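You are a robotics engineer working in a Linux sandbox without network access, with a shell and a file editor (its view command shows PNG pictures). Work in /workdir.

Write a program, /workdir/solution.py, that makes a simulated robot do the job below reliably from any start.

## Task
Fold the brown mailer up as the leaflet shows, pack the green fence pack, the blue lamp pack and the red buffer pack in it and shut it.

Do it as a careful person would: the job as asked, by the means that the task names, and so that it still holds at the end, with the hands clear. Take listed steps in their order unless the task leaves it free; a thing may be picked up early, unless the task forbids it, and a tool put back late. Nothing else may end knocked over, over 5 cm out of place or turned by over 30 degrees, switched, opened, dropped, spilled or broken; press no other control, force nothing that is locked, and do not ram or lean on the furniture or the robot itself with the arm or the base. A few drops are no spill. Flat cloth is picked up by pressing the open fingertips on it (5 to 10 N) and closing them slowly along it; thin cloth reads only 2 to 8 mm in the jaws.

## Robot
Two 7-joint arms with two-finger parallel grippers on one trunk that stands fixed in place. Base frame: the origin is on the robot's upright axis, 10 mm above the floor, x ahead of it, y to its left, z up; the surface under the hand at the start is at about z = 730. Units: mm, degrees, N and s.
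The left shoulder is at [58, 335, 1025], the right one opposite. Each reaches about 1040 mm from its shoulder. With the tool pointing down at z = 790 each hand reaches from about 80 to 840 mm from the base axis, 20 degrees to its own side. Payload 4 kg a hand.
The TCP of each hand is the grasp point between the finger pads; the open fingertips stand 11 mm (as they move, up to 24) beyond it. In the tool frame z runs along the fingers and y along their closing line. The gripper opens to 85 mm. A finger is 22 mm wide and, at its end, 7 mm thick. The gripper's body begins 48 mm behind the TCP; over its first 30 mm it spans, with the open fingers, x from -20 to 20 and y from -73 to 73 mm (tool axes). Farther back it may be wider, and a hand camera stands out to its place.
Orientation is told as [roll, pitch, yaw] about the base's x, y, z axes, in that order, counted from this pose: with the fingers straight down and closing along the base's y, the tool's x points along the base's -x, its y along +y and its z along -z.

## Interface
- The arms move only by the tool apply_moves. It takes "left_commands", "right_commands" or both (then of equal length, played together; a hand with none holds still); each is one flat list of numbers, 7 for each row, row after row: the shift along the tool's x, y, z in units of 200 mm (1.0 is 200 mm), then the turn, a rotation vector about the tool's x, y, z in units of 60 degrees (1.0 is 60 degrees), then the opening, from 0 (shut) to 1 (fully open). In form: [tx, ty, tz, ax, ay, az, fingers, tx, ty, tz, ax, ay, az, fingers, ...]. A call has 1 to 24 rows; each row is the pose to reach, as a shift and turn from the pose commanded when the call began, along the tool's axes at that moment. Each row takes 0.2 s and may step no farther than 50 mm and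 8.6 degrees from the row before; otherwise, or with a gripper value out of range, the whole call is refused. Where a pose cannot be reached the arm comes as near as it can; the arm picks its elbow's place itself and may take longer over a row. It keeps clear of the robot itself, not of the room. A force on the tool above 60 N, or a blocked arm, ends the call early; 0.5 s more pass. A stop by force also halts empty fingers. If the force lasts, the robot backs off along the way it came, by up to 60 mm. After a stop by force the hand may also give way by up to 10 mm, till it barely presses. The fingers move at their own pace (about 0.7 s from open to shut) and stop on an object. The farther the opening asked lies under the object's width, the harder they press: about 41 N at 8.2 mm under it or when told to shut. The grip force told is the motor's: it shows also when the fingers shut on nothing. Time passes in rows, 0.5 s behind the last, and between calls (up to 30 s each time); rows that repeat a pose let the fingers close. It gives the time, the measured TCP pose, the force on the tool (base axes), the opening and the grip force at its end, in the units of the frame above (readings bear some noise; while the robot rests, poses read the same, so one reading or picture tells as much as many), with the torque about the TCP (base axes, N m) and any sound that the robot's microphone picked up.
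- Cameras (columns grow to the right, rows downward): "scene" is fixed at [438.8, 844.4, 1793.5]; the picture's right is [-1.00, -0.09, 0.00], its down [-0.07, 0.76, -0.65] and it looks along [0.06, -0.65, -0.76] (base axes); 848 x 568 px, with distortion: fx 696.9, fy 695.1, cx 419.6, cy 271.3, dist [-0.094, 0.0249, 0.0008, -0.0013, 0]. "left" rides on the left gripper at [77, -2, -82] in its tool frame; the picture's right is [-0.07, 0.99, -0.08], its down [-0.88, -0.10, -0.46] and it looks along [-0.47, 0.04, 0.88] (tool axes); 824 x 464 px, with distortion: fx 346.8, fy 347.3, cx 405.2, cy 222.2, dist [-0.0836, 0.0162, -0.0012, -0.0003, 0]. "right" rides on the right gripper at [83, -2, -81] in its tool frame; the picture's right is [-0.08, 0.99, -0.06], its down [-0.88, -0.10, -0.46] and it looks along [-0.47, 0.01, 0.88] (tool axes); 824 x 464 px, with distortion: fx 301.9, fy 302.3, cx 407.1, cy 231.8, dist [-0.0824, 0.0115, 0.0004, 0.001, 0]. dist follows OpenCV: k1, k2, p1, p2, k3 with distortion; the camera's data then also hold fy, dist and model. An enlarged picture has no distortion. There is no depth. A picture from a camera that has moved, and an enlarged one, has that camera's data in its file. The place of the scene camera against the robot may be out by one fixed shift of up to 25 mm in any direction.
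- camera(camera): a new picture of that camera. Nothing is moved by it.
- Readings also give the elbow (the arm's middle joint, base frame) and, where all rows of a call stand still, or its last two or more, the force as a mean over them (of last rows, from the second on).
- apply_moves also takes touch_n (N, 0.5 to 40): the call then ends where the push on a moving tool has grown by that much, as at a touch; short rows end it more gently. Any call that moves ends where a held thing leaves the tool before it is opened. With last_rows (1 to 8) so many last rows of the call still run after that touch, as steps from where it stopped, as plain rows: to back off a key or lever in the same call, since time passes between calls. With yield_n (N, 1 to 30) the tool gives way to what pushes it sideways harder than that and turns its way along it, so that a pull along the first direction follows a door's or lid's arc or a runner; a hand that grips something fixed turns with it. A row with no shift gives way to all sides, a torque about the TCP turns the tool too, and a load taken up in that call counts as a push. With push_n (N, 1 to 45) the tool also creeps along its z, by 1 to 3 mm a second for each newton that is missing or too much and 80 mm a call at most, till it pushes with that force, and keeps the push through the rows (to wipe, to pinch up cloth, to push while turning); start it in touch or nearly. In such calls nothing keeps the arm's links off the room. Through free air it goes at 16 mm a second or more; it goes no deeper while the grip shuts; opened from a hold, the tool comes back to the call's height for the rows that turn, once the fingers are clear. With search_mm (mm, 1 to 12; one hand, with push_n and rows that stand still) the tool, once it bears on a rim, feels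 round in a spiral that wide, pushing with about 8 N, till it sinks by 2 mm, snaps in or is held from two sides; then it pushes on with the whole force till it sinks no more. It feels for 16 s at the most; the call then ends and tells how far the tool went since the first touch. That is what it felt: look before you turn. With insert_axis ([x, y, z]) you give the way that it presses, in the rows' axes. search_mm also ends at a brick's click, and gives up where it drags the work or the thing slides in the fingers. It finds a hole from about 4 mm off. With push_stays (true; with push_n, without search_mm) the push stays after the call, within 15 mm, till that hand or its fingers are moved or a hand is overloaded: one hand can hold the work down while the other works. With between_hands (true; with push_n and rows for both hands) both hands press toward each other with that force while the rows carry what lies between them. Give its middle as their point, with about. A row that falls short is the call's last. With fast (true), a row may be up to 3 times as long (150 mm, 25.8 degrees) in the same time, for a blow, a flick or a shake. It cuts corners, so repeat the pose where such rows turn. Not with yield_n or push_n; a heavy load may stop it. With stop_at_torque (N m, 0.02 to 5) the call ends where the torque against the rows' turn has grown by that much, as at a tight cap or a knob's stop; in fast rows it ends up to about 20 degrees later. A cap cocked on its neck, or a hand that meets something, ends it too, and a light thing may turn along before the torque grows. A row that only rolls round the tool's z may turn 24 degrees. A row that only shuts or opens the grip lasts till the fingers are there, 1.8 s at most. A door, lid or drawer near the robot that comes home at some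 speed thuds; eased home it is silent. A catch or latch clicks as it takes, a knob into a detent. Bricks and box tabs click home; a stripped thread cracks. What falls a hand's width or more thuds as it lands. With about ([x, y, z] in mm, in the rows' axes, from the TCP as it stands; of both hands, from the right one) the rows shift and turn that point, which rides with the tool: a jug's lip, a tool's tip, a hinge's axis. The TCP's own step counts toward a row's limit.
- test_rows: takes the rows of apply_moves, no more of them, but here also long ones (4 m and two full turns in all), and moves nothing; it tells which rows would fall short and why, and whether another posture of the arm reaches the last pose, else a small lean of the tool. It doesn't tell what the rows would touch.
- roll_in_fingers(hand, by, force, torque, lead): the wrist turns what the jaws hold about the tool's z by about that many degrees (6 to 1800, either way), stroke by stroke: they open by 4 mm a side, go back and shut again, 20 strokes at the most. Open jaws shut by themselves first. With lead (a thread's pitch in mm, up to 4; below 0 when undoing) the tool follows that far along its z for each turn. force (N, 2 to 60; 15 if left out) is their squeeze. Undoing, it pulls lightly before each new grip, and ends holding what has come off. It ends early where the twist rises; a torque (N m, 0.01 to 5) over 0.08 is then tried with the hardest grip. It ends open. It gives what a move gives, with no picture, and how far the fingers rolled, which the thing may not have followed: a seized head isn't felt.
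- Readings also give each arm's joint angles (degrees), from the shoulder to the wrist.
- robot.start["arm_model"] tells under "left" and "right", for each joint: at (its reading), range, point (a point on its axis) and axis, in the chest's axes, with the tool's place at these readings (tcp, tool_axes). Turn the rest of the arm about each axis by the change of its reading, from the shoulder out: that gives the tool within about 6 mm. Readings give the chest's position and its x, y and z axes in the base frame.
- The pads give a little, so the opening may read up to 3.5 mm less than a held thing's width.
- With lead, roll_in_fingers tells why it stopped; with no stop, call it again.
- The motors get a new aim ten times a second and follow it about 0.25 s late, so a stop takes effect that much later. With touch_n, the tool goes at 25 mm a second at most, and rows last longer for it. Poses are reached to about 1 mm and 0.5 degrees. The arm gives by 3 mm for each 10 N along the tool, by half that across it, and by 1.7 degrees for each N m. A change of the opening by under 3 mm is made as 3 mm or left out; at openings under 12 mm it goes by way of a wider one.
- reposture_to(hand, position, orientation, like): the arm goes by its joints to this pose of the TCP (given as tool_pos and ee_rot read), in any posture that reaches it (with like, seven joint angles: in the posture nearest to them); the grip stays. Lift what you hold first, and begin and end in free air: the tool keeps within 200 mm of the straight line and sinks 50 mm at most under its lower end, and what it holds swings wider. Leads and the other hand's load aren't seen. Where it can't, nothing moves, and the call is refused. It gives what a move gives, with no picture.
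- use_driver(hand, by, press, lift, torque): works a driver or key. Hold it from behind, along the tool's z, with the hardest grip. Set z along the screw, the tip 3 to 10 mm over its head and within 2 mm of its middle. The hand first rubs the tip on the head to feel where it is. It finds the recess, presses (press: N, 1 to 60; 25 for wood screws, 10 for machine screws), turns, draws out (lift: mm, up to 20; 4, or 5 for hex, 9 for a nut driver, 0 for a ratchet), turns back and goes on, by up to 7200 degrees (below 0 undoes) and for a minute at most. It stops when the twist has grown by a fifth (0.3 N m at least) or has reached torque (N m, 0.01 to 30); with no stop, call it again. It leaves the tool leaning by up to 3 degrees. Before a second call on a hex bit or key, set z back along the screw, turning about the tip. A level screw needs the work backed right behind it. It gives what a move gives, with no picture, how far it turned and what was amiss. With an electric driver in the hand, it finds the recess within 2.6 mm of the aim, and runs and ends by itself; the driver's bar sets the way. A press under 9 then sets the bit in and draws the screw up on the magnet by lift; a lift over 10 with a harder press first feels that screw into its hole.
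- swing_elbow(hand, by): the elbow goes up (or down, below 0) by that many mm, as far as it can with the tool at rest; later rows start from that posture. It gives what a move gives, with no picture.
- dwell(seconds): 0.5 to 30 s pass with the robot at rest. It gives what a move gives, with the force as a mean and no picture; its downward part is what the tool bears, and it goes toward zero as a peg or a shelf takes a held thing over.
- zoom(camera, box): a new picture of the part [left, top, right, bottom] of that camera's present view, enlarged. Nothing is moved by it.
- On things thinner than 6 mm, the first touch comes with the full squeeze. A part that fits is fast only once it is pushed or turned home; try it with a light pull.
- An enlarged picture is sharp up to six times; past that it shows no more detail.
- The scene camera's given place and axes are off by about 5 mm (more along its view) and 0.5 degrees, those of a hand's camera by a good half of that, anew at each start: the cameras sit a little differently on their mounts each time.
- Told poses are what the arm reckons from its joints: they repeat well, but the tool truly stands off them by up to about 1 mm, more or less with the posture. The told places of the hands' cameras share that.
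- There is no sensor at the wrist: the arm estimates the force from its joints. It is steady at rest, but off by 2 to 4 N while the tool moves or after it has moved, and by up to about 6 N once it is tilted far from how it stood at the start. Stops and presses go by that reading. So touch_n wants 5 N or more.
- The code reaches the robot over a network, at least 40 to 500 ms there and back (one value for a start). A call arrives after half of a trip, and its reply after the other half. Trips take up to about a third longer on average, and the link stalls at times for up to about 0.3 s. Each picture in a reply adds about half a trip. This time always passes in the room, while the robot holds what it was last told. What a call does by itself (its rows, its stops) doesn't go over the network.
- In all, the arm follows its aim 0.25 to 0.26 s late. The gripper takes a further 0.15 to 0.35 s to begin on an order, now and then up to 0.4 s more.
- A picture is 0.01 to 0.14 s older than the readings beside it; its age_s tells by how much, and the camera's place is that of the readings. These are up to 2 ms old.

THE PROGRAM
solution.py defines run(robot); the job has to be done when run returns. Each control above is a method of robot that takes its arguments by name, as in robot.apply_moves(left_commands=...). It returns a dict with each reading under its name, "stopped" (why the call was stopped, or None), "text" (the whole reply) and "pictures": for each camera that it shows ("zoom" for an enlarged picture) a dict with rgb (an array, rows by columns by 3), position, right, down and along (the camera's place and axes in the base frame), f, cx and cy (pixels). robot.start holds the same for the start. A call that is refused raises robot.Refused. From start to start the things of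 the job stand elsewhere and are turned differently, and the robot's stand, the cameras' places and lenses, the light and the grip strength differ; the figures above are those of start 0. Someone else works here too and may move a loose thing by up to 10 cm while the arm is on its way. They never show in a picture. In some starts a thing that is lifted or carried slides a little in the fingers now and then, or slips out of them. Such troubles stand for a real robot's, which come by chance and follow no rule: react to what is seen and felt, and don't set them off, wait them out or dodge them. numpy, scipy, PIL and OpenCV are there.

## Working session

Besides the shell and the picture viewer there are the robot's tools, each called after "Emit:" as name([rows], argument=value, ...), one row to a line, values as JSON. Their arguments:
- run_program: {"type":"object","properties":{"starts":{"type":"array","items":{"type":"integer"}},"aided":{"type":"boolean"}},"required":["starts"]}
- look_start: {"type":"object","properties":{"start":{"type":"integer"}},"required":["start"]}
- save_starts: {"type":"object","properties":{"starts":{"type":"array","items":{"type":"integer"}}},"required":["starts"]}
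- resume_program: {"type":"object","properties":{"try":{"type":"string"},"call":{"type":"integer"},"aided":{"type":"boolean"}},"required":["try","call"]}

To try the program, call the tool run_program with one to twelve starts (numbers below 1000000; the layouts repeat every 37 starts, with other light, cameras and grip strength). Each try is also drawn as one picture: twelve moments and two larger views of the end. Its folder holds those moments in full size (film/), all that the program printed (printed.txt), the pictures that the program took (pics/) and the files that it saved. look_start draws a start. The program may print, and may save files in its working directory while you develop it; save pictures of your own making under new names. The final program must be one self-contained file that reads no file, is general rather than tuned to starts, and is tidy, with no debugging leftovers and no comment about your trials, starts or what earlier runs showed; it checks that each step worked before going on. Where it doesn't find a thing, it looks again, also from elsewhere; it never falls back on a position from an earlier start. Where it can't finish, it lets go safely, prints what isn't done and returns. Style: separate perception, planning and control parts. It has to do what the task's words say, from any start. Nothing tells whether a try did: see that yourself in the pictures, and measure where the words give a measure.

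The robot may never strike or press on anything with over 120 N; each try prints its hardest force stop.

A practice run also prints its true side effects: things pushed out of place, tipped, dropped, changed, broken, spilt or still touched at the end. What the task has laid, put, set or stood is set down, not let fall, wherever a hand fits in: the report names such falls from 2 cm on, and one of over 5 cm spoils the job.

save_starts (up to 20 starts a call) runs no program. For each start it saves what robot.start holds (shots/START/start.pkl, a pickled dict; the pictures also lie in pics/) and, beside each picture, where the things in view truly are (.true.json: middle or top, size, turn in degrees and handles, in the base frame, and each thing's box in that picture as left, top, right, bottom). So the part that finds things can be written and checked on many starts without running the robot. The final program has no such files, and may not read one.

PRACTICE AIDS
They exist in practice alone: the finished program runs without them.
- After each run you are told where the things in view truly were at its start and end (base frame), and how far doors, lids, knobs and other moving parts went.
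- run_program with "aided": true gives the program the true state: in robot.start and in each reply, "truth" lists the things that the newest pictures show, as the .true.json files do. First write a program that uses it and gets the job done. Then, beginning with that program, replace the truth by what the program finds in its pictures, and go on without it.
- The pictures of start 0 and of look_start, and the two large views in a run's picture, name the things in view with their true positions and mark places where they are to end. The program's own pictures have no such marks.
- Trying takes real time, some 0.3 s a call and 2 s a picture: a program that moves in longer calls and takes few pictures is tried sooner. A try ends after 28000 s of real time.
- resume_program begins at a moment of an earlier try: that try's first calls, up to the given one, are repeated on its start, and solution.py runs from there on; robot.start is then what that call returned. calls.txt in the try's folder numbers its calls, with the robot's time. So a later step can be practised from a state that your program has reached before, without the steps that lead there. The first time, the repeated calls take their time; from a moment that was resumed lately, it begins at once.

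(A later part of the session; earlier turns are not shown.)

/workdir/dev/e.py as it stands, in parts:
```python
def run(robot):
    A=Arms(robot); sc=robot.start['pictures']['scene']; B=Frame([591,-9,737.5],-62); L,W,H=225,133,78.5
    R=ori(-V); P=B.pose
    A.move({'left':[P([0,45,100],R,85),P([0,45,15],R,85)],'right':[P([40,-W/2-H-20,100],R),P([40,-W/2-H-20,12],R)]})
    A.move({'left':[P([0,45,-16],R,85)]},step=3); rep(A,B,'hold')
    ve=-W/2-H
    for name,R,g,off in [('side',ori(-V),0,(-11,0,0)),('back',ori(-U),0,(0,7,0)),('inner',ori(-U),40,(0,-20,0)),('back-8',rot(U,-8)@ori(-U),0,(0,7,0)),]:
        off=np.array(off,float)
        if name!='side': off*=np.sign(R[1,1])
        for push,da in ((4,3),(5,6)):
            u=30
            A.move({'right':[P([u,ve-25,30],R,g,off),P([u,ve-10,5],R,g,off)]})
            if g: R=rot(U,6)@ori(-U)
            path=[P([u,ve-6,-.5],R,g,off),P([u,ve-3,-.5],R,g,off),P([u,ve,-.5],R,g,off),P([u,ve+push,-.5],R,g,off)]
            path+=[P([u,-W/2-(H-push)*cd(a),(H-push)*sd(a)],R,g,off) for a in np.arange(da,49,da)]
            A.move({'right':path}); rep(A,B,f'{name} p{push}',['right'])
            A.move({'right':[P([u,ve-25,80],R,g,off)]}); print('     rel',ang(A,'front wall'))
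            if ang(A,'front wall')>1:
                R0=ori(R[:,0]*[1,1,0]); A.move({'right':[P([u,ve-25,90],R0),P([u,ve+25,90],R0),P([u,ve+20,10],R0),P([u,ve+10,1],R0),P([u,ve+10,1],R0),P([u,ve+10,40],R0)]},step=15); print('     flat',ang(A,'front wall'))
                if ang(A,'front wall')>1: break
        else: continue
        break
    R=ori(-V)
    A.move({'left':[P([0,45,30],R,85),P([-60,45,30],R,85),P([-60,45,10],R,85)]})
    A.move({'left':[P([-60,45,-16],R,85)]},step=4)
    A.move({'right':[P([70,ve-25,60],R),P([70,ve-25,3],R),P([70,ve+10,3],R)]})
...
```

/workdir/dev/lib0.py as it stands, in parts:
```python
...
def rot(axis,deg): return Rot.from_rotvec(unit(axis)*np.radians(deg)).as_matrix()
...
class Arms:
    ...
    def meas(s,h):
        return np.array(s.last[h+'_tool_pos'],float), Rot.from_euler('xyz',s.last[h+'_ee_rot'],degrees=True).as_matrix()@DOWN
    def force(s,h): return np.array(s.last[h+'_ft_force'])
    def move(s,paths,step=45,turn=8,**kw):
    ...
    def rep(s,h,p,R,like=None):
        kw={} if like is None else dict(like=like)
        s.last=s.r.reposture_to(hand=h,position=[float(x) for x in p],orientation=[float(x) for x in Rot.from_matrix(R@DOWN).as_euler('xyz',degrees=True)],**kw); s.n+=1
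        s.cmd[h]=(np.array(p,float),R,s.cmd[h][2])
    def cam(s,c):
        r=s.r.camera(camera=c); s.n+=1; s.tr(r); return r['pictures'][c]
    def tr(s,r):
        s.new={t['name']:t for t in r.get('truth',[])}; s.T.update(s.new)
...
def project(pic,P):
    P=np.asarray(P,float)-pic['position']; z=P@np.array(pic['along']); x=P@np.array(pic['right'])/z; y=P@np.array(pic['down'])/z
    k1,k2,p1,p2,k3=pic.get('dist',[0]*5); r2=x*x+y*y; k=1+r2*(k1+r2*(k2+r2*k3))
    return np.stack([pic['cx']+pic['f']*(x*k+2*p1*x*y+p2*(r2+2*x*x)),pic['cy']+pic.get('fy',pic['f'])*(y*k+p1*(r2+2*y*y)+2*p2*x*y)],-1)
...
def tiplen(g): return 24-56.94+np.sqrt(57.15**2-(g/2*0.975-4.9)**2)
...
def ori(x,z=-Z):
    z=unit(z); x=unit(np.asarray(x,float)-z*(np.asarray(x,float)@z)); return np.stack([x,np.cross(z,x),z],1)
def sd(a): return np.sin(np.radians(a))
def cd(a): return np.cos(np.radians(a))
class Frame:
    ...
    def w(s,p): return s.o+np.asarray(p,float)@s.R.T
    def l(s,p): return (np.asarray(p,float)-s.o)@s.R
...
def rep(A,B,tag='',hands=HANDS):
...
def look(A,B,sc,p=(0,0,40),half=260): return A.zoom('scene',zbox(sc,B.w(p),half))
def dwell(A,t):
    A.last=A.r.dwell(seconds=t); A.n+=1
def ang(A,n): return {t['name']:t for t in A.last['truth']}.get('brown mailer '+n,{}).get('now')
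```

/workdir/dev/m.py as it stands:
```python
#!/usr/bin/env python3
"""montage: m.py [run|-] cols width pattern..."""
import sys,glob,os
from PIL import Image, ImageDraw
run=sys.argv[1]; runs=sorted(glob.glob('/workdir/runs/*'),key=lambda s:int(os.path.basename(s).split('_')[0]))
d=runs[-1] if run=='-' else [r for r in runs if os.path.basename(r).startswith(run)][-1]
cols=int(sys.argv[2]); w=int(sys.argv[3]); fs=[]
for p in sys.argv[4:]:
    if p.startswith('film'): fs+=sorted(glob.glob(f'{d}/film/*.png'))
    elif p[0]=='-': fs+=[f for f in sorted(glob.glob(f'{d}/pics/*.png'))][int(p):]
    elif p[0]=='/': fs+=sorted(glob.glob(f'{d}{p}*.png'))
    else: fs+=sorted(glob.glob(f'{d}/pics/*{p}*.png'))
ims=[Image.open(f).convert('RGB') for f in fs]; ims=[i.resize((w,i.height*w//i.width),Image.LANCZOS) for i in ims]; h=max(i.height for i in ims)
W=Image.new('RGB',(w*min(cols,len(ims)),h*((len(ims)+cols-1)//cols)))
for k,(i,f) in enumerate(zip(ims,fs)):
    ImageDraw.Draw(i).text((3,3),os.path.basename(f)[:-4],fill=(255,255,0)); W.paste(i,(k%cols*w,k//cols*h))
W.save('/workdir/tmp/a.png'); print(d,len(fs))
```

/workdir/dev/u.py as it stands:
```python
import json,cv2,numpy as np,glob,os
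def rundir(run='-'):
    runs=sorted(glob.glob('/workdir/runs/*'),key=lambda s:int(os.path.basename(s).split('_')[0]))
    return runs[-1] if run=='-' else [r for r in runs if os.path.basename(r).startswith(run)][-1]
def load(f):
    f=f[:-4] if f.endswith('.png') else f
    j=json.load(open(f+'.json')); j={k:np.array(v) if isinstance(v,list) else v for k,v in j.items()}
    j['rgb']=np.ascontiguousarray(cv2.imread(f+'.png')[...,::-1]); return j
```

Emit:
run_program(starts=[2], aided=true)

```text
start 2: the program ran to its end; ended at 120 s after 42 calls; force stops 0; side effects: parcel is still touched; picture: runs/009_start2/film.png
truly, at the start (base frame, mm): brown mailer middle [591.0, -9.0, 739.0], turned -62.0 degrees; green fence pack middle [460.0, 345.0, 747.0], turned -69.0 degrees; brown mailer inside top [595.0, -6.0, 741.0], turned -62.0 degrees; blue lamp pack middle [565.0, -351.0, 746.0], turned 95.0 degrees; red buffer pack middle [542.0, 359.0, 745.0], turned 111.0 degrees; brown mailer left inner wall middle [478.0, 200.0, 739.0], turned to 0.0 degrees (shut 90.0, open 0.0); brown mailer left wall top middle [498.0, 163.0, 739.0], turned to 0.0 degrees (shut 90.0, open 0.0); brown mailer front wall middle [498.0, -59.0, 739.0], turned to 0.0 degrees (shut 90.0, open 0.0); brown mailer left outer wall middle [518.0, 125.0, 739.0], turned to 0.0 degrees (shut 90.0, open 0.0); brown mailer right front ear middle [565.0, -181.0, 739.0], turned to -0.0 degrees (shut 90.0, open 0.0); brown mailer left back ear middle [616.0, 164.0, 739.0], turned to 0.0 degrees (shut 90.0, open 0.0); brown mailer left front ear middle [433.0, 64.0, 739.0], turned to -0.0 degrees (shut 90.0, open 0.0); blue plug middle [575.0, 417.0, 744.0], turned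 108.0 degrees; brown mailer right outer wall middle [663.0, -142.0, 739.0], turned to 0.0 degrees (shut 90.0, open 0.0); brown mailer left lid wing middle [713.0, 207.0, 739.0], turned to 0.0 degrees (shut 90.0, open 0.0); brown mailer right wall top middle [683.0, -180.0, 739.0], turned to 0.0 degrees (shut 90.0, open 0.0)
truly, at the end (base frame, mm): brown mailer middle [607.0, -7.0, 739.0], turned -57.0 degrees; green fence pack middle [460.0, 345.0, 747.0], turned -69.0 degrees; brown mailer inside top [610.0, -5.0, 741.0], turned -57.0 degrees; blue lamp pack middle [565.0, -351.0, 746.0], turned 95.0 degrees; red buffer pack middle [542.0, 359.0, 745.0], turned 111.0 degrees; brown mailer front wall middle [518.0, -65.0, 740.0], turned to 1.0 degrees (shut 90.0, open 0.0); brown mailer back wall middle [696.0, 50.0, 739.0], turned to 0.0 degrees (shut 90.0, open 0.0); brown mailer left back ear middle [619.0, 166.0, 739.0], turned to 0.0 degrees (shut 90.0, open 0.0); brown mailer left outer wall middle [524.0, 120.0, 739.0], turned to 0.0 degrees (shut 90.0, open 0.0); brown mailer right front ear middle [594.0, -181.0, 740.0], turned to 0.0 degrees (shut 90.0, open 0.0); brown mailer left wall top middle [501.0, 156.0, 739.0], turned to 0.0 degrees (shut 90.0, open 0.0); brown mailer left front ear middle [443.0, 53.0, 740.0], turned to 0.0 degrees (shut 90.0, open 0.0); brown mailer lid middle [783.0, 107.0, 739.0], turned to -0.0 degrees (shut 90.0, open 0.0); brown mailer left inner wall middle [478.0, 191.0, 739.0], turned to -0.0 degrees (shut 90.0, open 0.0); brown mailer right outer wall middle [689.0, -135.0, 739.0], turned to 0.0 degrees (shut 90.0, open 0.0); brown mailer left lid wing middle [712.0, 217.0, 739.0], turned to 0.0 degrees (shut 90.0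, open 0.0)
truly, parts that move: brown mailer left inner wall turns from 90 (shut) to 0 (open) degrees: 0 at the start, 0 to 0 on the way, -0 at the end; brown mailer left wall top turns from 90 (shut) to 0 (open) degrees: 0 at the start, 0 to 0 on the way, 0 at the end; brown mailer front wall turns from 90 (shut) to 0 (open) degrees: 0 at the start, 0 to 1 on the way, 1 at the end; brown mailer left outer wall turns from 90 (shut) to 0 (open) degrees: 0 at the start, 0 to 0 on the way, 0 at the end; brown mailer right front ear turns from 90 (shut) to 0 (open) degrees: -0 at the start, -0 to -0 on the way, 0 at the end; brown mailer left back ear turns from 90 (shut) to 0 (open) degrees: 0 at the start, 0 to 0 on the way, 0 at the end; brown mailer left front ear turns from 90 (shut) to 0 (open) degrees: -0 at the start, -0 to -0 on the way, 0 at the end; brown mailer right outer wall turns from 90 (shut) to 0 (open) degrees: 0 at the start, 0 to 0 on the way, 0 at the end
2 hold: L[ 0.5 45.7 1.9] f[-8 -5 25] R[ 40.2 -165.3 12.5] f[ 0 0 -2] box[0 0 2]0/0
4 side p4: R[ 29.6 -127.2 56.1] f[ 0 -3 -2] box[1 2 2]1/0
     rel 0.1
7 side p5: R[ 30.4 -126.7 55.6] f[ 2 -2 -1] box[1 2 2]1/0
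     rel 0.0
10 back p4: R[ 30.4 -123.3 55.8] f[ 0 -1 -1] box[1 2 2]1/0
     rel 0.6
13 back p5: R[ 30.7 -122.5 54.3] f[ 0 -1 0] box[1 2 2]1/0
     rel 0.0
16 inner p4: R[ 30.3 -96.6 57.9] f[ 1 -1 0] box[1 2 2]1/0
     rel 0.4
19 inner p5: R[ 30.7 -95.6 57.3] f[ 2 -1 0] box[1 2 2]1/0
     rel 0.1
22 back-8 p4: R[ 31. -123.2 55.8] f[ 1 0 -2] box[1 2 2]1/0
     rel 0.4
25 back-8 p5: R[ 30.2 -122.6 55.6] f[ 0 -2 -1] box[1 2 2]1/0
     rel 0.2
30 a45: R[ 70. -104.1 25.2] f[ 0 -1 -1] box[ 6 15 2]5/0 F=1
31 rel: R[ 70.4 -173.7 25.1] f[-1 -3 0] box[ 6 15 2]5/0 F=1
32 a70: R[ 70.6 -95.3 45.5] f[ 0 0 -2] box[ 6 15 2]5/0 F=1
33 rel: R[ 70.8 -165.7 45.5] f[ 1 0 -1] box[ 6 15 2]5/0 F=1
34 a90: R[ 70. -78.7 45.2] f[ 1 -1 -2] box[ 6 15 2]5/0 F=1
35 rel: R[ 70.5 -148.5 45.6] f[ 0 0 -2] box[ 6 15 2]5/0 F=1
36 a110: R[ 70.1 -62.6 45. ] f[ 0 -1 -2] box[ 6 15 2]5/0 F=1
37 rel: R[ 70.6 -132.3 45.1] f[ 0 -2 -2] box[ 6 15 2]5/0 F=1
38 a125: R[ 70. -50.6 40.1] f[-2 -1 -2] box[ 6 15 2]5/0 F=1
39 rel: R[ 71. -120.3 40.7] f[ 1 -2 -2] box[ 6 15 2]5/0 F=1
40 5s: box[ 6 15 2]5/0 F=1
41 25s: box[ 6 15 2]5/0 F=1
```

```bash
cd /workdir && python3 - <<'E'
s=open('dev/e.py').read()
s=s.replace("for push,da in ((4,3),(5,6)):","for push,da in ((4.5,2),(7,4)):")
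s=s.replace("""            path+=[P([u,-W/2-(H-push)*cd(a),(H-push)*sd(a)],R,g,off) for a in np.arange(da,49,da)]
""","""            A.move({'right':path}); rep(A,B,f'{name} p{push}',['right'])
            path=[P([u,-W/2-(H-push)*cd(a),(H-push)*sd(a)],R,g,off) for a in [.5,1,2,3,*np.arange(4,41,da)]]
""")
open('dev/e.py','w').write(s)
E
cat dev/lib0.py dev/e.py > solution.py
```

```text
(no output)
```

Emit:
run_program(starts=[2], aided=true)

```text
start 2: the program ran to its end; ended at 142 s after 51 calls; force stops 0; side effects: parcel is still touched; picture: runs/010_start2/film.png
truly, at the start (base frame, mm): brown mailer middle [591.0, -9.0, 739.0], turned -62.0 degrees; green fence pack middle [460.0, 345.0, 747.0], turned -69.0 degrees; brown mailer inside top [595.0, -6.0, 741.0], turned -62.0 degrees; blue lamp pack middle [565.0, -351.0, 746.0], turned 95.0 degrees; red buffer pack middle [542.0, 359.0, 745.0], turned 111.0 degrees; brown mailer left inner wall middle [478.0, 200.0, 739.0], turned to 0.0 degrees (shut 90.0, open 0.0); brown mailer left wall top middle [498.0, 163.0, 739.0], turned to 0.0 degrees (shut 90.0, open 0.0); brown mailer front wall middle [498.0, -59.0, 739.0], turned to 0.0 degrees (shut 90.0, open 0.0); brown mailer left outer wall middle [518.0, 125.0, 739.0], turned to 0.0 degrees (shut 90.0, open 0.0); brown mailer right front ear middle [565.0, -181.0, 739.0], turned to -0.0 degrees (shut 90.0, open 0.0); brown mailer left back ear middle [616.0, 164.0, 739.0], turned to 0.0 degrees (shut 90.0, open 0.0); brown mailer left front ear middle [433.0, 64.0, 739.0], turned to -0.0 degrees (shut 90.0, open 0.0); blue plug middle [575.0, 417.0, 744.0], turned 108.0 degrees; brown mailer right outer wall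 middle [663.0, -142.0, 739.0], turned to 0.0 degrees (shut 90.0, open 0.0); brown mailer left lid wing middle [713.0, 207.0, 739.0], turned to 0.0 degrees (shut 90.0, open 0.0); brown mailer right wall top middle [683.0, -180.0, 739.0], turned to 0.0 degrees (shut 90.0, open 0.0)
truly, at the end (base frame, mm): brown mailer middle [608.0, -7.0, 739.0], turned -57.0 degrees; green fence pack middle [460.0, 345.0, 747.0], turned -69.0 degrees; brown mailer inside top [612.0, -4.0, 741.0], turned -57.0 degrees; blue lamp pack middle [565.0, -351.0, 746.0], turned 95.0 degrees; red buffer pack middle [542.0, 359.0, 745.0], turned 111.0 degrees; brown mailer front wall middle [519.0, -64.0, 740.0], turned to 0.8 degrees (shut 90.0, open 0.0); brown mailer back wall middle [697.0, 51.0, 739.0], turned to 0.0 degrees (shut 90.0, open 0.0); brown mailer left outer wall middle [525.0, 121.0, 739.0], turned to 0.0 degrees (shut 90.0, open 0.0); brown mailer left back ear middle [620.0, 167.0, 739.0], turned to 0.0 degrees (shut 90.0, open 0.0); brown mailer right front ear middle [596.0, -180.0, 740.0], turned to 0.0 degrees (shut 90.0, open 0.0); brown mailer left wall top middle [502.0, 157.0, 739.0], turned to 0.0 degrees (shut 90.0, open 0.0); brown mailer left front ear middle [444.0, 53.0, 740.0], turned to 0.0 degrees (shut 90.0, open 0.0); brown mailer lid middle [784.0, 108.0, 739.0], turned to -0.0 degrees (shut 90.0, open 0.0); brown mailer left inner wall middle [479.0, 192.0, 739.0], turned to -0.0 degrees (shut 90.0, open 0.0); brown mailer left lid wing middle [713.0, 218.0, 739.0], turned to 0.0 degrees (shut 90.0, open 0.0); brown mailer right outer wall middle [690.0, -134.0, 739.0], turned to 0.0 degrees (shut 90.0, open 0.0)
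truly, parts that move: brown mailer left inner wall turns from 90 (shut) to 0 (open) degrees: 0 at the start, 0 to 0 on the way, -0 at the end; brown mailer left wall top turns from 90 (shut) to 0 (open) degrees: 0 at the start, 0 to 0 on the way, 0 at the end; brown mailer front wall turns from 90 (shut) to 0 (open) degrees: 0 at the start, 0 to 1.1 on the way, 0.8 at the end; brown mailer left outer wall turns from 90 (shut) to 0 (open) degrees: 0 at the start, 0 to 0 on the way, 0 at the end; brown mailer right front ear turns from 90 (shut) to 0 (open) degrees: -0 at the start, -0 to -0 on the way, 0 at the end; brown mailer left back ear turns from 90 (shut) to 0 (open) degrees: 0 at the start, 0 to 0 on the way, 0 at the end; brown mailer left front ear turns from 90 (shut) to 0 (open) degrees: -0 at the start, -0 to -0 on the way, 0 at the end; brown mailer right outer wall turns from 90 (shut) to 0 (open) degrees: 0 at the start, 0 to 0 on the way, 0 at the end
2 hold: L[ 0.5 45.3 2. ] f[-8 -4 25] R[ 39.7 -165.7 12.8] f[ 0 -1 -2] box[0 0 2]0/0
4 side p4.5: R[ 30.5 -154.9 -0.1] f[ 1 -6 2] box[0 1 2]1/0
5 side p4.5: R[ 29.9 -134.4 48.5] f[-1 -1 -2] box[0 1 2]1/0
     rel -0.0
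8 side p7: R[ 30.6 -153.7 0. ] f[ 1 -8 0] box[1 2 2]1/0
9 side p7: R[ 30.2 -132.6 45.7] f[ 0 -2 -1] box[1 4 2]1/0
     rel -0.0
12 back p4.5: R[ 30.7 -148. -0.1] f[ 0 -2 1] box[1 4 2]1/0
13 back p4.5: R[ 30.5 -130. 47. ] f[ 0 -1 -2] box[1 4 2]1/0 F=1
     rel 1.1
     flat -0.0
17 back p7: R[ 30.1 -147.8 -0.2] f[ 1 -4 4] box[2 4 2]1/0
18 back p7: R[ 30.2 -128.3 46.2] f[ 0 -1 -3] box[2 4 2]1/0
     rel -0.0
21 inner p4.5: R[ 30.4 -121.7 2.8] f[ 2 -3 2] box[2 4 2]1/0
22 inner p4.5: R[ 29.9 -103.1 49.7] f[ 0 -2 -1] box[2 4 2]1/0
     rel 0.4
25 inner p7: R[ 30.4 -121.1 2.4] f[ 0 -6 1] box[2 4 2]1/0
26 inner p7: R[ 30.9 -101.2 48.8] f[ 1 0 -2] box[2 4 2]1/0
     rel -0.0
29 back-8 p4.5: R[ 30.3 -147.9 1. ] f[-1 -3 -2] box[2 4 2]1/0
30 back-8 p4.5: R[ 30.5 -130. 49.3] f[ 0 -1 -2] box[2 4 2]1/0
     rel -0.0
33 back-8 p7: R[ 30.5 -147.7 0.8] f[ 1 -4 -1] box[2 4 2]1/0
34 back-8 p7: R[ 30.2 -128.2 46.5] f[ 1 -2 -1] box[2 4 2]1/0
     rel -0.0
39 a45: R[ 69.9 -104.2 24.3] f[ 1 -1 -2] box[ 6 17 2]5/0 F=1
40 rel: R[ 71. -173.7 25. ] f[ 0 -1 -2] box[ 5 16 2]5/0 F=1
41 a70: R[ 69.9 -95. 45.3] f[-1 0 -1] box[ 5 16 2]5/0 F=1
42 rel: R[ 70.4 -165.7 44.6] f[-1 -1 -1] box[ 5 16 2]5/0 F=1
43 a90: R[ 70.5 -78.9 44.8] f[ 0 -1 -1] box[ 5 16 2]5/0 F=1
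44 rel: R[ 70.7 -149.4 44.5] f[ 1 -1 -2] box[ 5 16 2]5/0 F=1
45 a110: R[ 70.1 -62.6 45.1] f[ 1 1 -3] box[ 5 16 2]5/0 F=1
46 rel: R[ 71. -132.5 45.3] f[ 1 -1 -2] box[ 5 16 2]5/0 F=1
47 a125: R[ 69.8 -51.4 39.7] f[ 0 0 -1] box[ 5 16 2]5/0 F=1
48 rel: R[ 71.3 -121.4 40.2] f[0 0 0] box[ 5 16 2]5/0 F=1
49 5s: box[ 5 16 2]5/0 F=1
50 25s: box[ 6 16 2]5/0 F=1
```

```bash
cd /workdir && cat > dev/e.py <<'E'
def run(robot):
    A=Arms(robot); sc=robot.start['pictures']['scene']; B=Frame([591,-9,737.5],-61.5); L,W,H=225,133,78.5
    R=ori(-V); P=B.pose
    A.move({'left':[P([20,45,100],R,85),P([20,45,15],R,85)],'right':[P([40,-W/2-H-20,100],R),P([40,-W/2-H-20,12],R)]})
    A.move({'left':[P([20,45,3],R,85),P([17,42,-16],R,85)]},step=3); rep(A,B,'hold')
    ve=-W/2-H
    for name,R,g,off,push in [('side',ori(-V),0,(-11,0,0),8),('side3',rot(U,3)@ori(-V),0,(-11,0,0),8),('back',ori(-U),0,(0,6,0),8),('back7',rot(U,7)@ori(-U),0,(0,6,0),8),('inner',rot(U,10)@ori(-U),60,(0,-30,0),8),('back-8',rot(U,-8)@ori(-U),0,(0,6,0),8),]:
        off=np.array(off,float)
        if 'side' not in name: off*=np.sign(R[1,1])
        u=30
        A.move({'right':[P([u,ve-25,30],R,g,off),P([u,ve-10,5],R,g,off)]})
        path=[P([u,ve-6,-.5],R,g,off),P([u,ve-3,-.5],R,g,off),P([u,ve,-.5],R,g,off),P([u,ve+push,-.5],R,g,off)]
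        A.move({'right':path}); rep(A,B,f'{name} p{push}',['right']); s=''
        for a in (2,4,8,12,16,20,25,30,36,42,50):
            A.move({'right':[P([u,-W/2-(H-push)*cd(a),(H-push)*sd(a)],R,g,off)]},step=2)
            p,RR=A.meas('right'); c=B.l(p+RR@(off+[0,0,tiplen(g)])); th=ang(A,'front wall'); f=A.force('right')@B.R
            s+=f" {th:.0f}:{(c[1]+W/2)*sd(th)+(c[2]-1.5)*cd(th):.1f}({f[1]:.0f},{f[2]:.0f})"
            if a>4 and th<2: break
        print('    ',s)
        A.move({'right':[P([u,ve-25,80],R,g,off)]}); print('     rel',ang(A,'front wall'))
        if ang(A,'front wall')>6: break
    else: return
    R=ori(-V)
    A.move({'left':[P([0,45,30],R,85),P([-60,45,30],R,85),P([-60,45,10],R,85)]})
    A.move({'left':[P([-60,45,-16],R,85)]},step=4)
    A.move({'right':[P([70,ve-25,60],R),P([70,ve-25,2],R),P([70,ve+10,2],R)]})
    for a in (45,70,90,110,125):
        h=25 if a<50 else 45 if a<120 else 40
        A.move({'right':[P([70,-W/2-11-1.5-h*cd(a)/sd(a),h],R)]},step=8); rep(A,B,f'a{a}',['right'])
        A.move({'right':[P([70,-W/2-11-1.5-h*cd(a)/sd(a)-70,h],R)]},step=8); rep(A,B,f' rel',[])
    dwell(A,5); rep(A,B,'5s',[]); dwell(A,20); rep(A,B,'25s',[])
    look(A,B,sc)
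E
cat dev/lib0.py dev/e.py > solution.py
```

```text
(no output)
```

Emit:
run_program(starts=[2], aided=true)

```text
start 2: the program ran to its end; ended at 82 s after 32 calls; force stops 0; side effects: parcel is still touched; picture: runs/011_start2/film.png
truly, at the start (base frame, mm): brown mailer middle [591.0, -9.0, 739.0], turned -62.0 degrees; green fence pack middle [460.0, 345.0, 747.0], turned -69.0 degrees; brown mailer inside top [595.0, -6.0, 741.0], turned -62.0 degrees; blue lamp pack middle [565.0, -351.0, 746.0], turned 95.0 degrees; red buffer pack middle [542.0, 359.0, 745.0], turned 111.0 degrees; brown mailer left inner wall middle [478.0, 200.0, 739.0], turned to 0.0 degrees (shut 90.0, open 0.0); brown mailer left wall top middle [498.0, 163.0, 739.0], turned to 0.0 degrees (shut 90.0, open 0.0); brown mailer front wall middle [498.0, -59.0, 739.0], turned to 0.0 degrees (shut 90.0, open 0.0); brown mailer left outer wall middle [518.0, 125.0, 739.0], turned to 0.0 degrees (shut 90.0, open 0.0); brown mailer right front ear middle [565.0, -181.0, 739.0], turned to -0.0 degrees (shut 90.0, open 0.0); brown mailer left back ear middle [616.0, 164.0, 739.0], turned to 0.0 degrees (shut 90.0, open 0.0); brown mailer left front ear middle [433.0, 64.0, 739.0], turned to -0.0 degrees (shut 90.0, open 0.0); blue plug middle [575.0, 417.0, 744.0], turned 108.0 degrees; brown mailer right outer wall middle [663.0, -142.0, 739.0], turned to 0.0 degrees (shut 90.0, open 0.0); brown mailer left lid wing middle [713.0, 207.0, 739.0], turned to 0.0 degrees (shut 90.0, open 0.0); brown mailer right wall top middle [683.0, -180.0, 739.0], turned to 0.0 degrees (shut 90.0, open 0.0)
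truly, at the end (base frame, mm): brown mailer middle [613.0, 5.0, 739.0], turned -53.0 degrees; green fence pack middle [460.0, 345.0, 747.0], turned -69.0 degrees; brown mailer inside top [617.0, 8.0, 741.0], turned -53.0 degrees; blue lamp pack middle [565.0, -351.0, 746.0], turned 95.0 degrees; red buffer pack middle [542.0, 359.0, 745.0], turned 111.0 degrees; brown mailer back wall middle [698.0, 69.0, 739.0], turned to 0.0 degrees (shut 90.0, open 0.0); brown mailer front wall middle [529.0, -57.0, 745.0], turned to 8.6 degrees (shut 90.0, open 0.0); brown mailer left outer wall middle [523.0, 127.0, 739.0], turned to 0.0 degrees (shut 90.0, open 0.0); brown mailer left back ear middle [614.0, 179.0, 739.0], turned to 0.0 degrees (shut 90.0, open 0.0); brown mailer right front ear middle [612.0, -168.0, 745.0], turned to 0.0 degrees (shut 90.0, open 0.0); brown mailer left wall top middle [497.0, 162.0, 739.0], turned to 0.0 degrees (shut 90.0, open 0.0); brown mailer left front ear middle [447.0, 55.0, 745.0], turned to -0.0 degrees (shut 90.0, open 0.0); brown mailer lid middle [782.0, 131.0, 739.0], turned to -0.0 degrees (shut 90.0, open 0.0); brown mailer left inner wall middle [472.0, 195.0, 739.0], turned to 0.0 degrees (shut 90.0, open 0.0); brown mailer left lid wing middle [704.0, 236.0, 739.0], turned to 0.0 degrees (shut 90.0, open 0.0); brown mailer right outer wall middle [704.0, -117.0, 739.0], turned to 0.0 degrees (shut 90.0, open 0.0)
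truly, parts that move: brown mailer left inner wall turns from 90 (shut) to 0 (open) degrees: 0 at the start, 0 to 0 on the way, 0 at the end; brown mailer left wall top turns from 90 (shut) to 0 (open) degrees: 0 at the start, 0 to 0 on the way, 0 at the end; brown mailer front wall turns from 90 (shut) to 0 (open) degrees: 0 at the start, 0 to 24.7 on the way, 8.6 at the end; brown mailer left outer wall turns from 90 (shut) to 0 (open) degrees: 0 at the start, 0 to 0 on the way, 0 at the end; brown mailer right front ear turns from 90 (shut) to 0 (open) degrees: -0 at the start, -0 to -0 on the way, 0 at the end; brown mailer left back ear turns from 90 (shut) to 0 (open) degrees: 0 at the start, 0 to 0 on the way, 0 at the end; brown mailer left front ear turns from 90 (shut) to 0 (open) degrees: -0 at the start, -0 to -0 on the way, -0 at the end; brown mailer right outer wall turns from 90 (shut) to 0 (open) degrees: 0 at the start, 0 to 0 on the way, 0 at the end
2 hold: L[19.8 45.6 2. ] f[-2 0 25] R[ 40.6 -165.2 12.5] f[ 0 -1 -1] box[0 0 2]-0/0
4 side p8: R[ 29.9 -156. 0. ] f[ 1 -12 4] box[0 0 2]-0/0
      -0:-1.6(-10,-0) 2:-1.4(-10,-2) 5:-1.5(-10,-3) 8:-1.3(-9,-2) 12:-1.1(-10,-3) 15:-1.0(-11,-5) 20:-0.8(-13,-4) 25:-0.5(-14,-2) 7:32.5(-0,-2) 7:39.4(-1,-1) 7:46.8(-1,-2)
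     rel 7.3
20 a45: R[ 78.2 -112.3 23.8] f[ 10 -16 4] box[-2 27 2]8/0 F=24
21 rel: box[-2 27 2]8/0 F=9
22 a70: R[ 69.1 -95.8 45.6] f[ 1 -1 -2] box[-2 27 2]8/0 F=9
23 rel: box[-2 27 2]8/0 F=9
24 a90: R[ 70. -78.8 45.6] f[-1 1 0] box[-2 27 2]8/0 F=9
25 rel: box[-2 27 2]8/0 F=9
26 a110: R[ 69.7 -62.7 45.4] f[ 1 -1 -1] box[-3 26 2]8/0 F=9
27 rel: box[-3 26 2]8/0 F=9
28 a125: R[ 70.3 -51.1 40.4] f[ 0 -2 -1] box[-3 26 2]8/0 F=9
29 rel: box[-3 26 2]8/0 F=9
30 5s: box[-3 26 2]8/0 F=9
31 25s: box[-2 26 2]8/0 F=9
```

```bash
cd /workdir
cat > dev/e.py <<'E'
import pickle
def run(robot):
    A=Arms(robot); A.tr(robot.start); m=A.T['brown mailer']; B=Frame([*m['centre'][:2],m['foot_top_z'][0]],m['yaw']); P=B.pose
    R=rot(U,-8)@ori(-V)
    A.move({'left':[P([-130,60,260],R,85)],'right':[P([130,60,260],R,85)]})
    A.cam('left');A.cam('right');A.cam('scene')
    R=rot(U,10)@ori(-V)
    A.move({'left':[P([-130,220,130],R,85)],'right':[P([130,220,130],R,85)]})
    A.cam('left');A.cam('right')
    R=rot(U,-15)@ori(-V)
    A.move({'left':[P([-150,-40,100],R,85)],'right':[P([150,-40,100],R,85)]})
    A.cam('left');A.cam('right')
    pickle.dump(A.T,open('T.pkl','wb'))
E
cat dev/lib0.py dev/e.py > solution.py
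```

```text
(no output)
```

Emit:
run_program(starts=[19,8], aided=true)

```text
start 19: the program ran to its end; ended at 8 s after 10 calls; force stops 0; side effects: none; picture: runs/012_start19/film.png
truly, at the start (base frame, mm): brown mailer middle [515.0, -13.0, 743.0], turned -103.0 degrees; green fence pack middle [534.0, -325.0, 749.0], turned 155.0 degrees; brown mailer inside top [519.0, -14.0, 744.0], turned -103.0 degrees; blue lamp pack middle [382.0, 306.0, 750.0], turned 89.0 degrees; red buffer pack middle [464.0, 337.0, 749.0], turned -88.0 degrees; brown mailer left inner wall middle [563.0, 195.0, 743.0], turned to 0.0 degrees (shut 90.0, open 0.0); brown mailer left front ear middle [448.0, 139.0, 743.0], turned to -0.0 degrees (shut 90.0, open 0.0); brown mailer left wall top middle [555.0, 160.0, 743.0], turned to 0.0 degrees (shut 90.0, open 0.0); brown mailer left outer wall middle [546.0, 123.0, 743.0], turned to 0.0 degrees (shut 90.0, open 0.0); blue plug middle [546.0, 464.0, 748.0], turned 102.0 degrees; brown mailer right outer wall middle [484.0, -149.0, 743.0], turned to 0.0 degrees (shut 90.0, open 0.0); brown mailer right wall top middle [475.0, -185.0, 743.0], turned to 0.0 degrees (shut 90.0, open 0.0); brown mailer right front ear middle [388.0, -119.0, 743.0], turned to -0.0 degrees (shut 90.0, open 0.0); brown mailer right inner wall middle [467.0, -220.0, 743.0], turned to 0.0 degrees (shut 90.0, open 0.0); brown mailer left back ear middle [641.0, 94.0, 743.0], turned to 0.0 degrees (shut 90.0, open 0.0); yellow plug middle [578.0, 486.0, 748.0], turned 103.0 degrees
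truly, at the end (base frame, mm): brown mailer middle [515.0, -13.0, 743.0], turned -103.0 degrees; green fence pack middle [534.0, -325.0, 749.0], turned 155.0 degrees; brown mailer inside top [519.0, -14.0, 744.0], turned -103.0 degrees; blue lamp pack middle [382.0, 306.0, 750.0], turned 89.0 degrees; red buffer pack middle [464.0, 337.0, 749.0], turned -88.0 degrees; brown mailer left outer wall middle [546.0, 123.0, 743.0], turned to 0.0 degrees (shut 90.0, open 0.0); brown mailer right outer wall middle [484.0, -149.0, 743.0], turned to 0.0 degrees (shut 90.0, open 0.0); brown mailer left wall top middle [555.0, 160.0, 743.0], turned to 0.0 degrees (shut 90.0, open 0.0); brown mailer right wall top middle [475.0, -185.0, 743.0], turned to 0.0 degrees (shut 90.0, open 0.0); brown mailer right front ear middle [388.0, -119.0, 743.0], turned to -0.0 degrees (shut 90.0, open 0.0); brown mailer left front ear middle [448.0, 139.0, 743.0], turned to -0.0 degrees (shut 90.0, open 0.0); brown mailer right inner wall middle [467.0, -220.0, 743.0], turned to 0.0 degrees (shut 90.0, open 0.0); brown mailer left inner wall middle [563.0, 195.0, 743.0], turned to 0.0 degrees (shut 90.0, open 0.0); brown mailer left back ear middle [641.0, 94.0, 743.0], turned to 0.0 degrees (shut 90.0, open 0.0); brown mailer right back ear middle [582.0, -164.0, 743.0], turned to 0.0 degrees (shut 90.0, open 0.0); brown mailer front wall middle [417.0, 10.0, 743.0], turned to 0.0 degrees (shut 90.0, open 0.0)
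truly, parts that move: brown mailer left inner wall turns from 90 (shut) to 0 (open) degrees: 0 at the start, 0 to 0 on the way, 0 at the end; brown mailer left front ear turns from 90 (shut) to 0 (open) degrees: -0 at the start, -0 to -0 on the way, -0 at the end; brown mailer left wall top turns from 90 (shut) to 0 (open) degrees: 0 at the start, 0 to 0 on the way, 0 at the end; brown mailer left outer wall turns from 90 (shut) to 0 (open) degrees: 0 at the start, 0 to 0 on the way, 0 at the end; brown mailer right outer wall turns from 90 (shut) to 0 (open) degrees: 0 at the start, 0 to 0 on the way, 0 at the end; brown mailer right wall top turns from 90 (shut) to 0 (open) degrees: 0 at the start, 0 to 0 on the way, 0 at the end; brown mailer right front ear turns from 90 (shut) to 0 (open) degrees: -0 at the start, -0 to -0 on the way, -0 at the end; brown mailer right inner wall turns from 90 (shut) to 0 (open) degrees: 0 at the start, 0 to 0 on the way, 0 at the end

start 8: the program ran to its end; ended at 7 s after 10 calls; force stops 0; side effects: none; picture: runs/012_start8/film.png
truly, at the start (base frame, mm): brown mailer middle [447.0, 47.0, 735.0], turned -96.0 degrees; green fence pack middle [403.0, 382.0, 742.0], turned -77.0 degrees; brown mailer inside top [451.0, 46.0, 736.0], turned -96.0 degrees; blue lamp pack middle [432.0, -298.0, 742.0], turned -91.0 degrees; red buffer pack middle [292.0, 401.0, 742.0], turned -83.0 degrees; brown mailer right back ear middle [528.0, -94.0, 735.0], turned to 0.0 degrees (shut 90.0, open 0.0); brown mailer right lid wing middle [623.0, -92.0, 735.0], turned to 0.0 degrees (shut 90.0, open 0.0); brown mailer right outer wall middle [434.0, -94.0, 735.0], turned to 0.0 degrees (shut 90.0, open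 0.0); brown mailer right wall top middle [430.0, -131.0, 735.0], turned to 0.0 degrees (shut 90.0, open 0.0); brown mailer back wall middle [542.0, 38.0, 735.0], turned to -0.0 degrees (shut 90.0, open 0.0); brown mailer right inner wall middle [427.0, -166.0, 735.0], turned to 0.0 degrees (shut 90.0, open 0.0); brown mailer lid middle [635.0, 29.0, 735.0], turned to -0.0 degrees (shut 90.0, open 0.0); brown mailer left inner wall middle [468.0, 260.0, 735.0], turned to 0.0 degrees (shut 90.0, open 0.0); brown mailer left wall top middle [464.0, 224.0, 735.0], turned to 0.0 degrees (shut 90.0, open 0.0); brown mailer right front ear middle [341.0, -76.0, 735.0], turned to -0.0 degrees (shut 90.0, open 0.0); brown mailer left outer wall middle [461.0, 188.0, 735.0], turned to 0.0 degrees (shut 90.0, open 0.0)
truly, at the end (base frame, mm): brown mailer middle [447.0, 47.0, 735.0], turned -96.0 degrees; green fence pack middle [403.0, 382.0, 742.0], turned -77.0 degrees; brown mailer inside top [451.0, 46.0, 736.0], turned -96.0 degrees; blue lamp pack middle [432.0, -298.0, 742.0], turned -91.0 degrees; red buffer pack middle [292.0, 401.0, 742.0], turned -83.0 degrees; brown mailer right outer wall middle [434.0, -94.0, 735.0], turned to 0.0 degrees (shut 90.0, open 0.0); brown mailer left outer wall middle [461.0, 188.0, 735.0], turned to 0.0 degrees (shut 90.0, open 0.0); brown mailer left wall top middle [464.0, 224.0, 735.0], turned to 0.0 degrees (shut 90.0, open 0.0); brown mailer right wall top middle [430.0, -131.0, 735.0], turned to 0.0 degrees (shut 90.0, open 0.0); brown mailer right front ear middle [341.0, -76.0, 735.0], turned to -0.0 degrees (shut 90.0, open 0.0); brown mailer left front ear middle [367.0, 188.0, 735.0], turned to -0.0 degrees (shut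 90.0, open 0.0); brown mailer left inner wall middle [468.0, 260.0, 735.0], turned to 0.0 degrees (shut 90.0, open 0.0); brown mailer right inner wall middle [427.0, -166.0, 735.0], turned to 0.0 degrees (shut 90.0, open 0.0); brown mailer left back ear middle [553.0, 170.0, 735.0], turned to 0.0 degrees (shut 90.0, open 0.0); brown mailer right back ear middle [528.0, -94.0, 735.0], turned to 0.0 degrees (shut 90.0, open 0.0); brown mailer front wall middle [353.0, 56.0, 735.0], turned to 0.0 degrees (shut 90.0, open 0.0)
truly, parts that move: brown mailer right back ear turns from 90 (shut) to 0 (open) degrees: 0 at the start, 0 to 0 on the way, 0 at the end; brown mailer right lid wing turns from 90 (shut) to 0 (open) degrees: 0 at the start, 0 to 0 on the way, 0 at the end; brown mailer right outer wall turns from 90 (shut) to 0 (open) degrees: 0 at the start, 0 to 0 on the way, 0 at the end; brown mailer right wall top turns from 90 (shut) to 0 (open) degrees: 0 at the start, 0 to 0 on the way, 0 at the end; brown mailer back wall turns from 90 (shut) to 0 (open) degrees: -0 at the start, -0 to -0 on the way, -0 at the end; brown mailer right inner wall turns from 90 (shut) to 0 (open) degrees: 0 at the start, 0 to 0 on the way, 0 at the end; brown mailer lid turns from 90 (shut) to 0 (open) degrees: -0 at the start, -0 to -0 on the way, -0 at the end; brown mailer left inner wall turns from 90 (shut) to 0 (open) degrees: 0 at the start, 0 to 0 on the way, 0 at the end
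```

```bash
cd /workdir && cat > tmp/o.py <<'E'
import sys; sys.path.insert(0,'dev')
from lib0 import *; from u import *; import pickle
def frame(T):
    m=T['brown mailer']; d=np.zeros(3)
    for n,t in T.items():
        o=n.replace('right','left')
        if 'right' in n and o in T:
            for k in ('centre','pivot'): e=np.array(t[k])-T[o][k]; d+=e*np.linalg.norm(e)
    return Frame([*m['centre'][:2],m['centre'][2]-1.5],np.degrees(np.arctan2(d[1],d[0])))
if __name__=='__main__':
  for d in sorted(glob.glob('runs/01[23]*')):
    T=pickle.load(open(d+'/T.pkl','rb')); B=frame(T); print(d,B.o,B.yaw,T['brown mailer'])
    for n,t in sorted(T.items()):
        if 'pivot' in t and 'left' not in n: print('  ',n[13:],'c',B.l(t['centre'])[:2],'p',B.l(t['pivot'])[:2],'h',[B.l(h)[:2] for h in t.get('handles',[])],t['shut_open'])
    if '19' not in d: continue
    S=2.4; u,v=np.meshgrid(np.arange(-300,300,1/S),np.arange(370,-170,-1/S)); Pw=B.w(np.stack([u,v,0*u+3],-1)); out=np.zeros(u.shape+(3,),np.uint8)
    fs=[f for f in sorted(glob.glob(d+'/pics/*.png'))[3:] if 'scene' not in f]
    for f,m in zip(fs,[u<0,u>=0,(u<0)&(v>170),(u>0)&(v>170),(u<0)&(v<-10),(u>0)&(v<-10)]):
        pic=load(f); uv=project(pic,Pw).astype(np.float32); I=cv2.remap(pic['rgb'],uv[...,0],uv[...,1],cv2.INTER_CUBIC); m=m&(I.sum(-1)>0); out[m]=I[m]
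    for k in range(-300,400,50):
        for j in range(-150,400,50): cv2.circle(out,(int((k+300)*S),int((370-j)*S)),2,(255,0,0),-1)
    cv2.imwrite('tmp/a.png',out[...,::-1])
E
python3 tmp/o.py
```

```text
runs/012_start19 [515.  -13.  741.5] -102.99905664320929 {'name': 'brown mailer', 'centre': [515.0, -13.0, 743.0], 'size': [211.0, 134.0, 3.0], 'yaw': -103.0, 'tilt': 0, 'foot_top_z': [741.0, 744.0]}
   back wall c [ -0.6 100.4] p [-0.  66.7] h [] [90.0, 0.0]
   front wall c [  -0.4 -100.7] p [  0.  -66.7] h [] [90.0, 0.0]
   lid c [ -0.  200.1] p [ -0.2 134.4] h [] [90.0, 0.0]
   right back ear c [132.1  99.2] p [101.8 101.5] h [array([155.3,  96.4])] [90.0, 0.0]
   right front ear c [131.9 -99.9] p [ 102.5 -101.6] h [array([155.7, -96.5])] [90.0, 0.0]
   right inner wall c [212.5  -0.2] p [179.7  -0.6] h [array([238.2,  -0.4])] [90.0, 0.0]
   right lid wing c [119.1 199.9] p [ 94.1 197.2] h [array([144.8, 213. ])] [90.0, 0.0]
   right outer wall c [139.5   0.4] p [105.8  -0.2] h [] [90.0, 0.0]
   right wall top c [176.6  -0.3] p [172.5  -0.2] h [] [90.0, 0.0]
   tuck flap c [ -0.5 295.5] p [ -0.5 264.7] h [array([ -0.3, 317.1])] [90.0, 0.0]
runs/012_start8 [447.   47.  733.5] -95.50487426019838 {'name': 'brown mailer', 'centre': [447.0, 47.0, 735.0], 'size': [216.0, 124.0, 3.0], 'yaw': -96.0, 'tilt': 0, 'foot_top_z': [733.0, 736.0]}
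   back wall c [-0.2 95.4] p [ 0.  62.3] h [] [90.0, 0.0]
   front wall c [  0.1 -94.4] p [ -0.1 -61.3] h [] [90.0, 0.0]
   lid c [ -0.1 188.9] p [  0.7 128.7] h [] [90.0, 0.0]
   right back ear c [132.6  94.2] p [105.3  95.5] h [array([155. ,  91.3])] [90.0, 0.0]
   right front ear c [132.6 -93.7] p [104.6 -95.4] h [array([154.4, -90.6])] [90.0, 0.0]
   right inner wall c [213.9   0.5] p [181.8   0.4] h [array([239.1,  -0.1])] [90.0, 0.0]
   right lid wing c [121.5 188.5] p [ 97.5 187.2] h [array([146.4, 201. ])] [90.0, 0.0]
   right outer wall c [141.6   0.6] p [108.5   0.4] h [] [90.0, 0.0]
   right wall top c [178.8   0.2] p [174.8  -0.2] h [] [90.0, 0.0]
   tuck flap c [  0.3 278.3] p [  0.1 249.2] h [array([  0.2, 300.4])] [90.0, 0.0]
```

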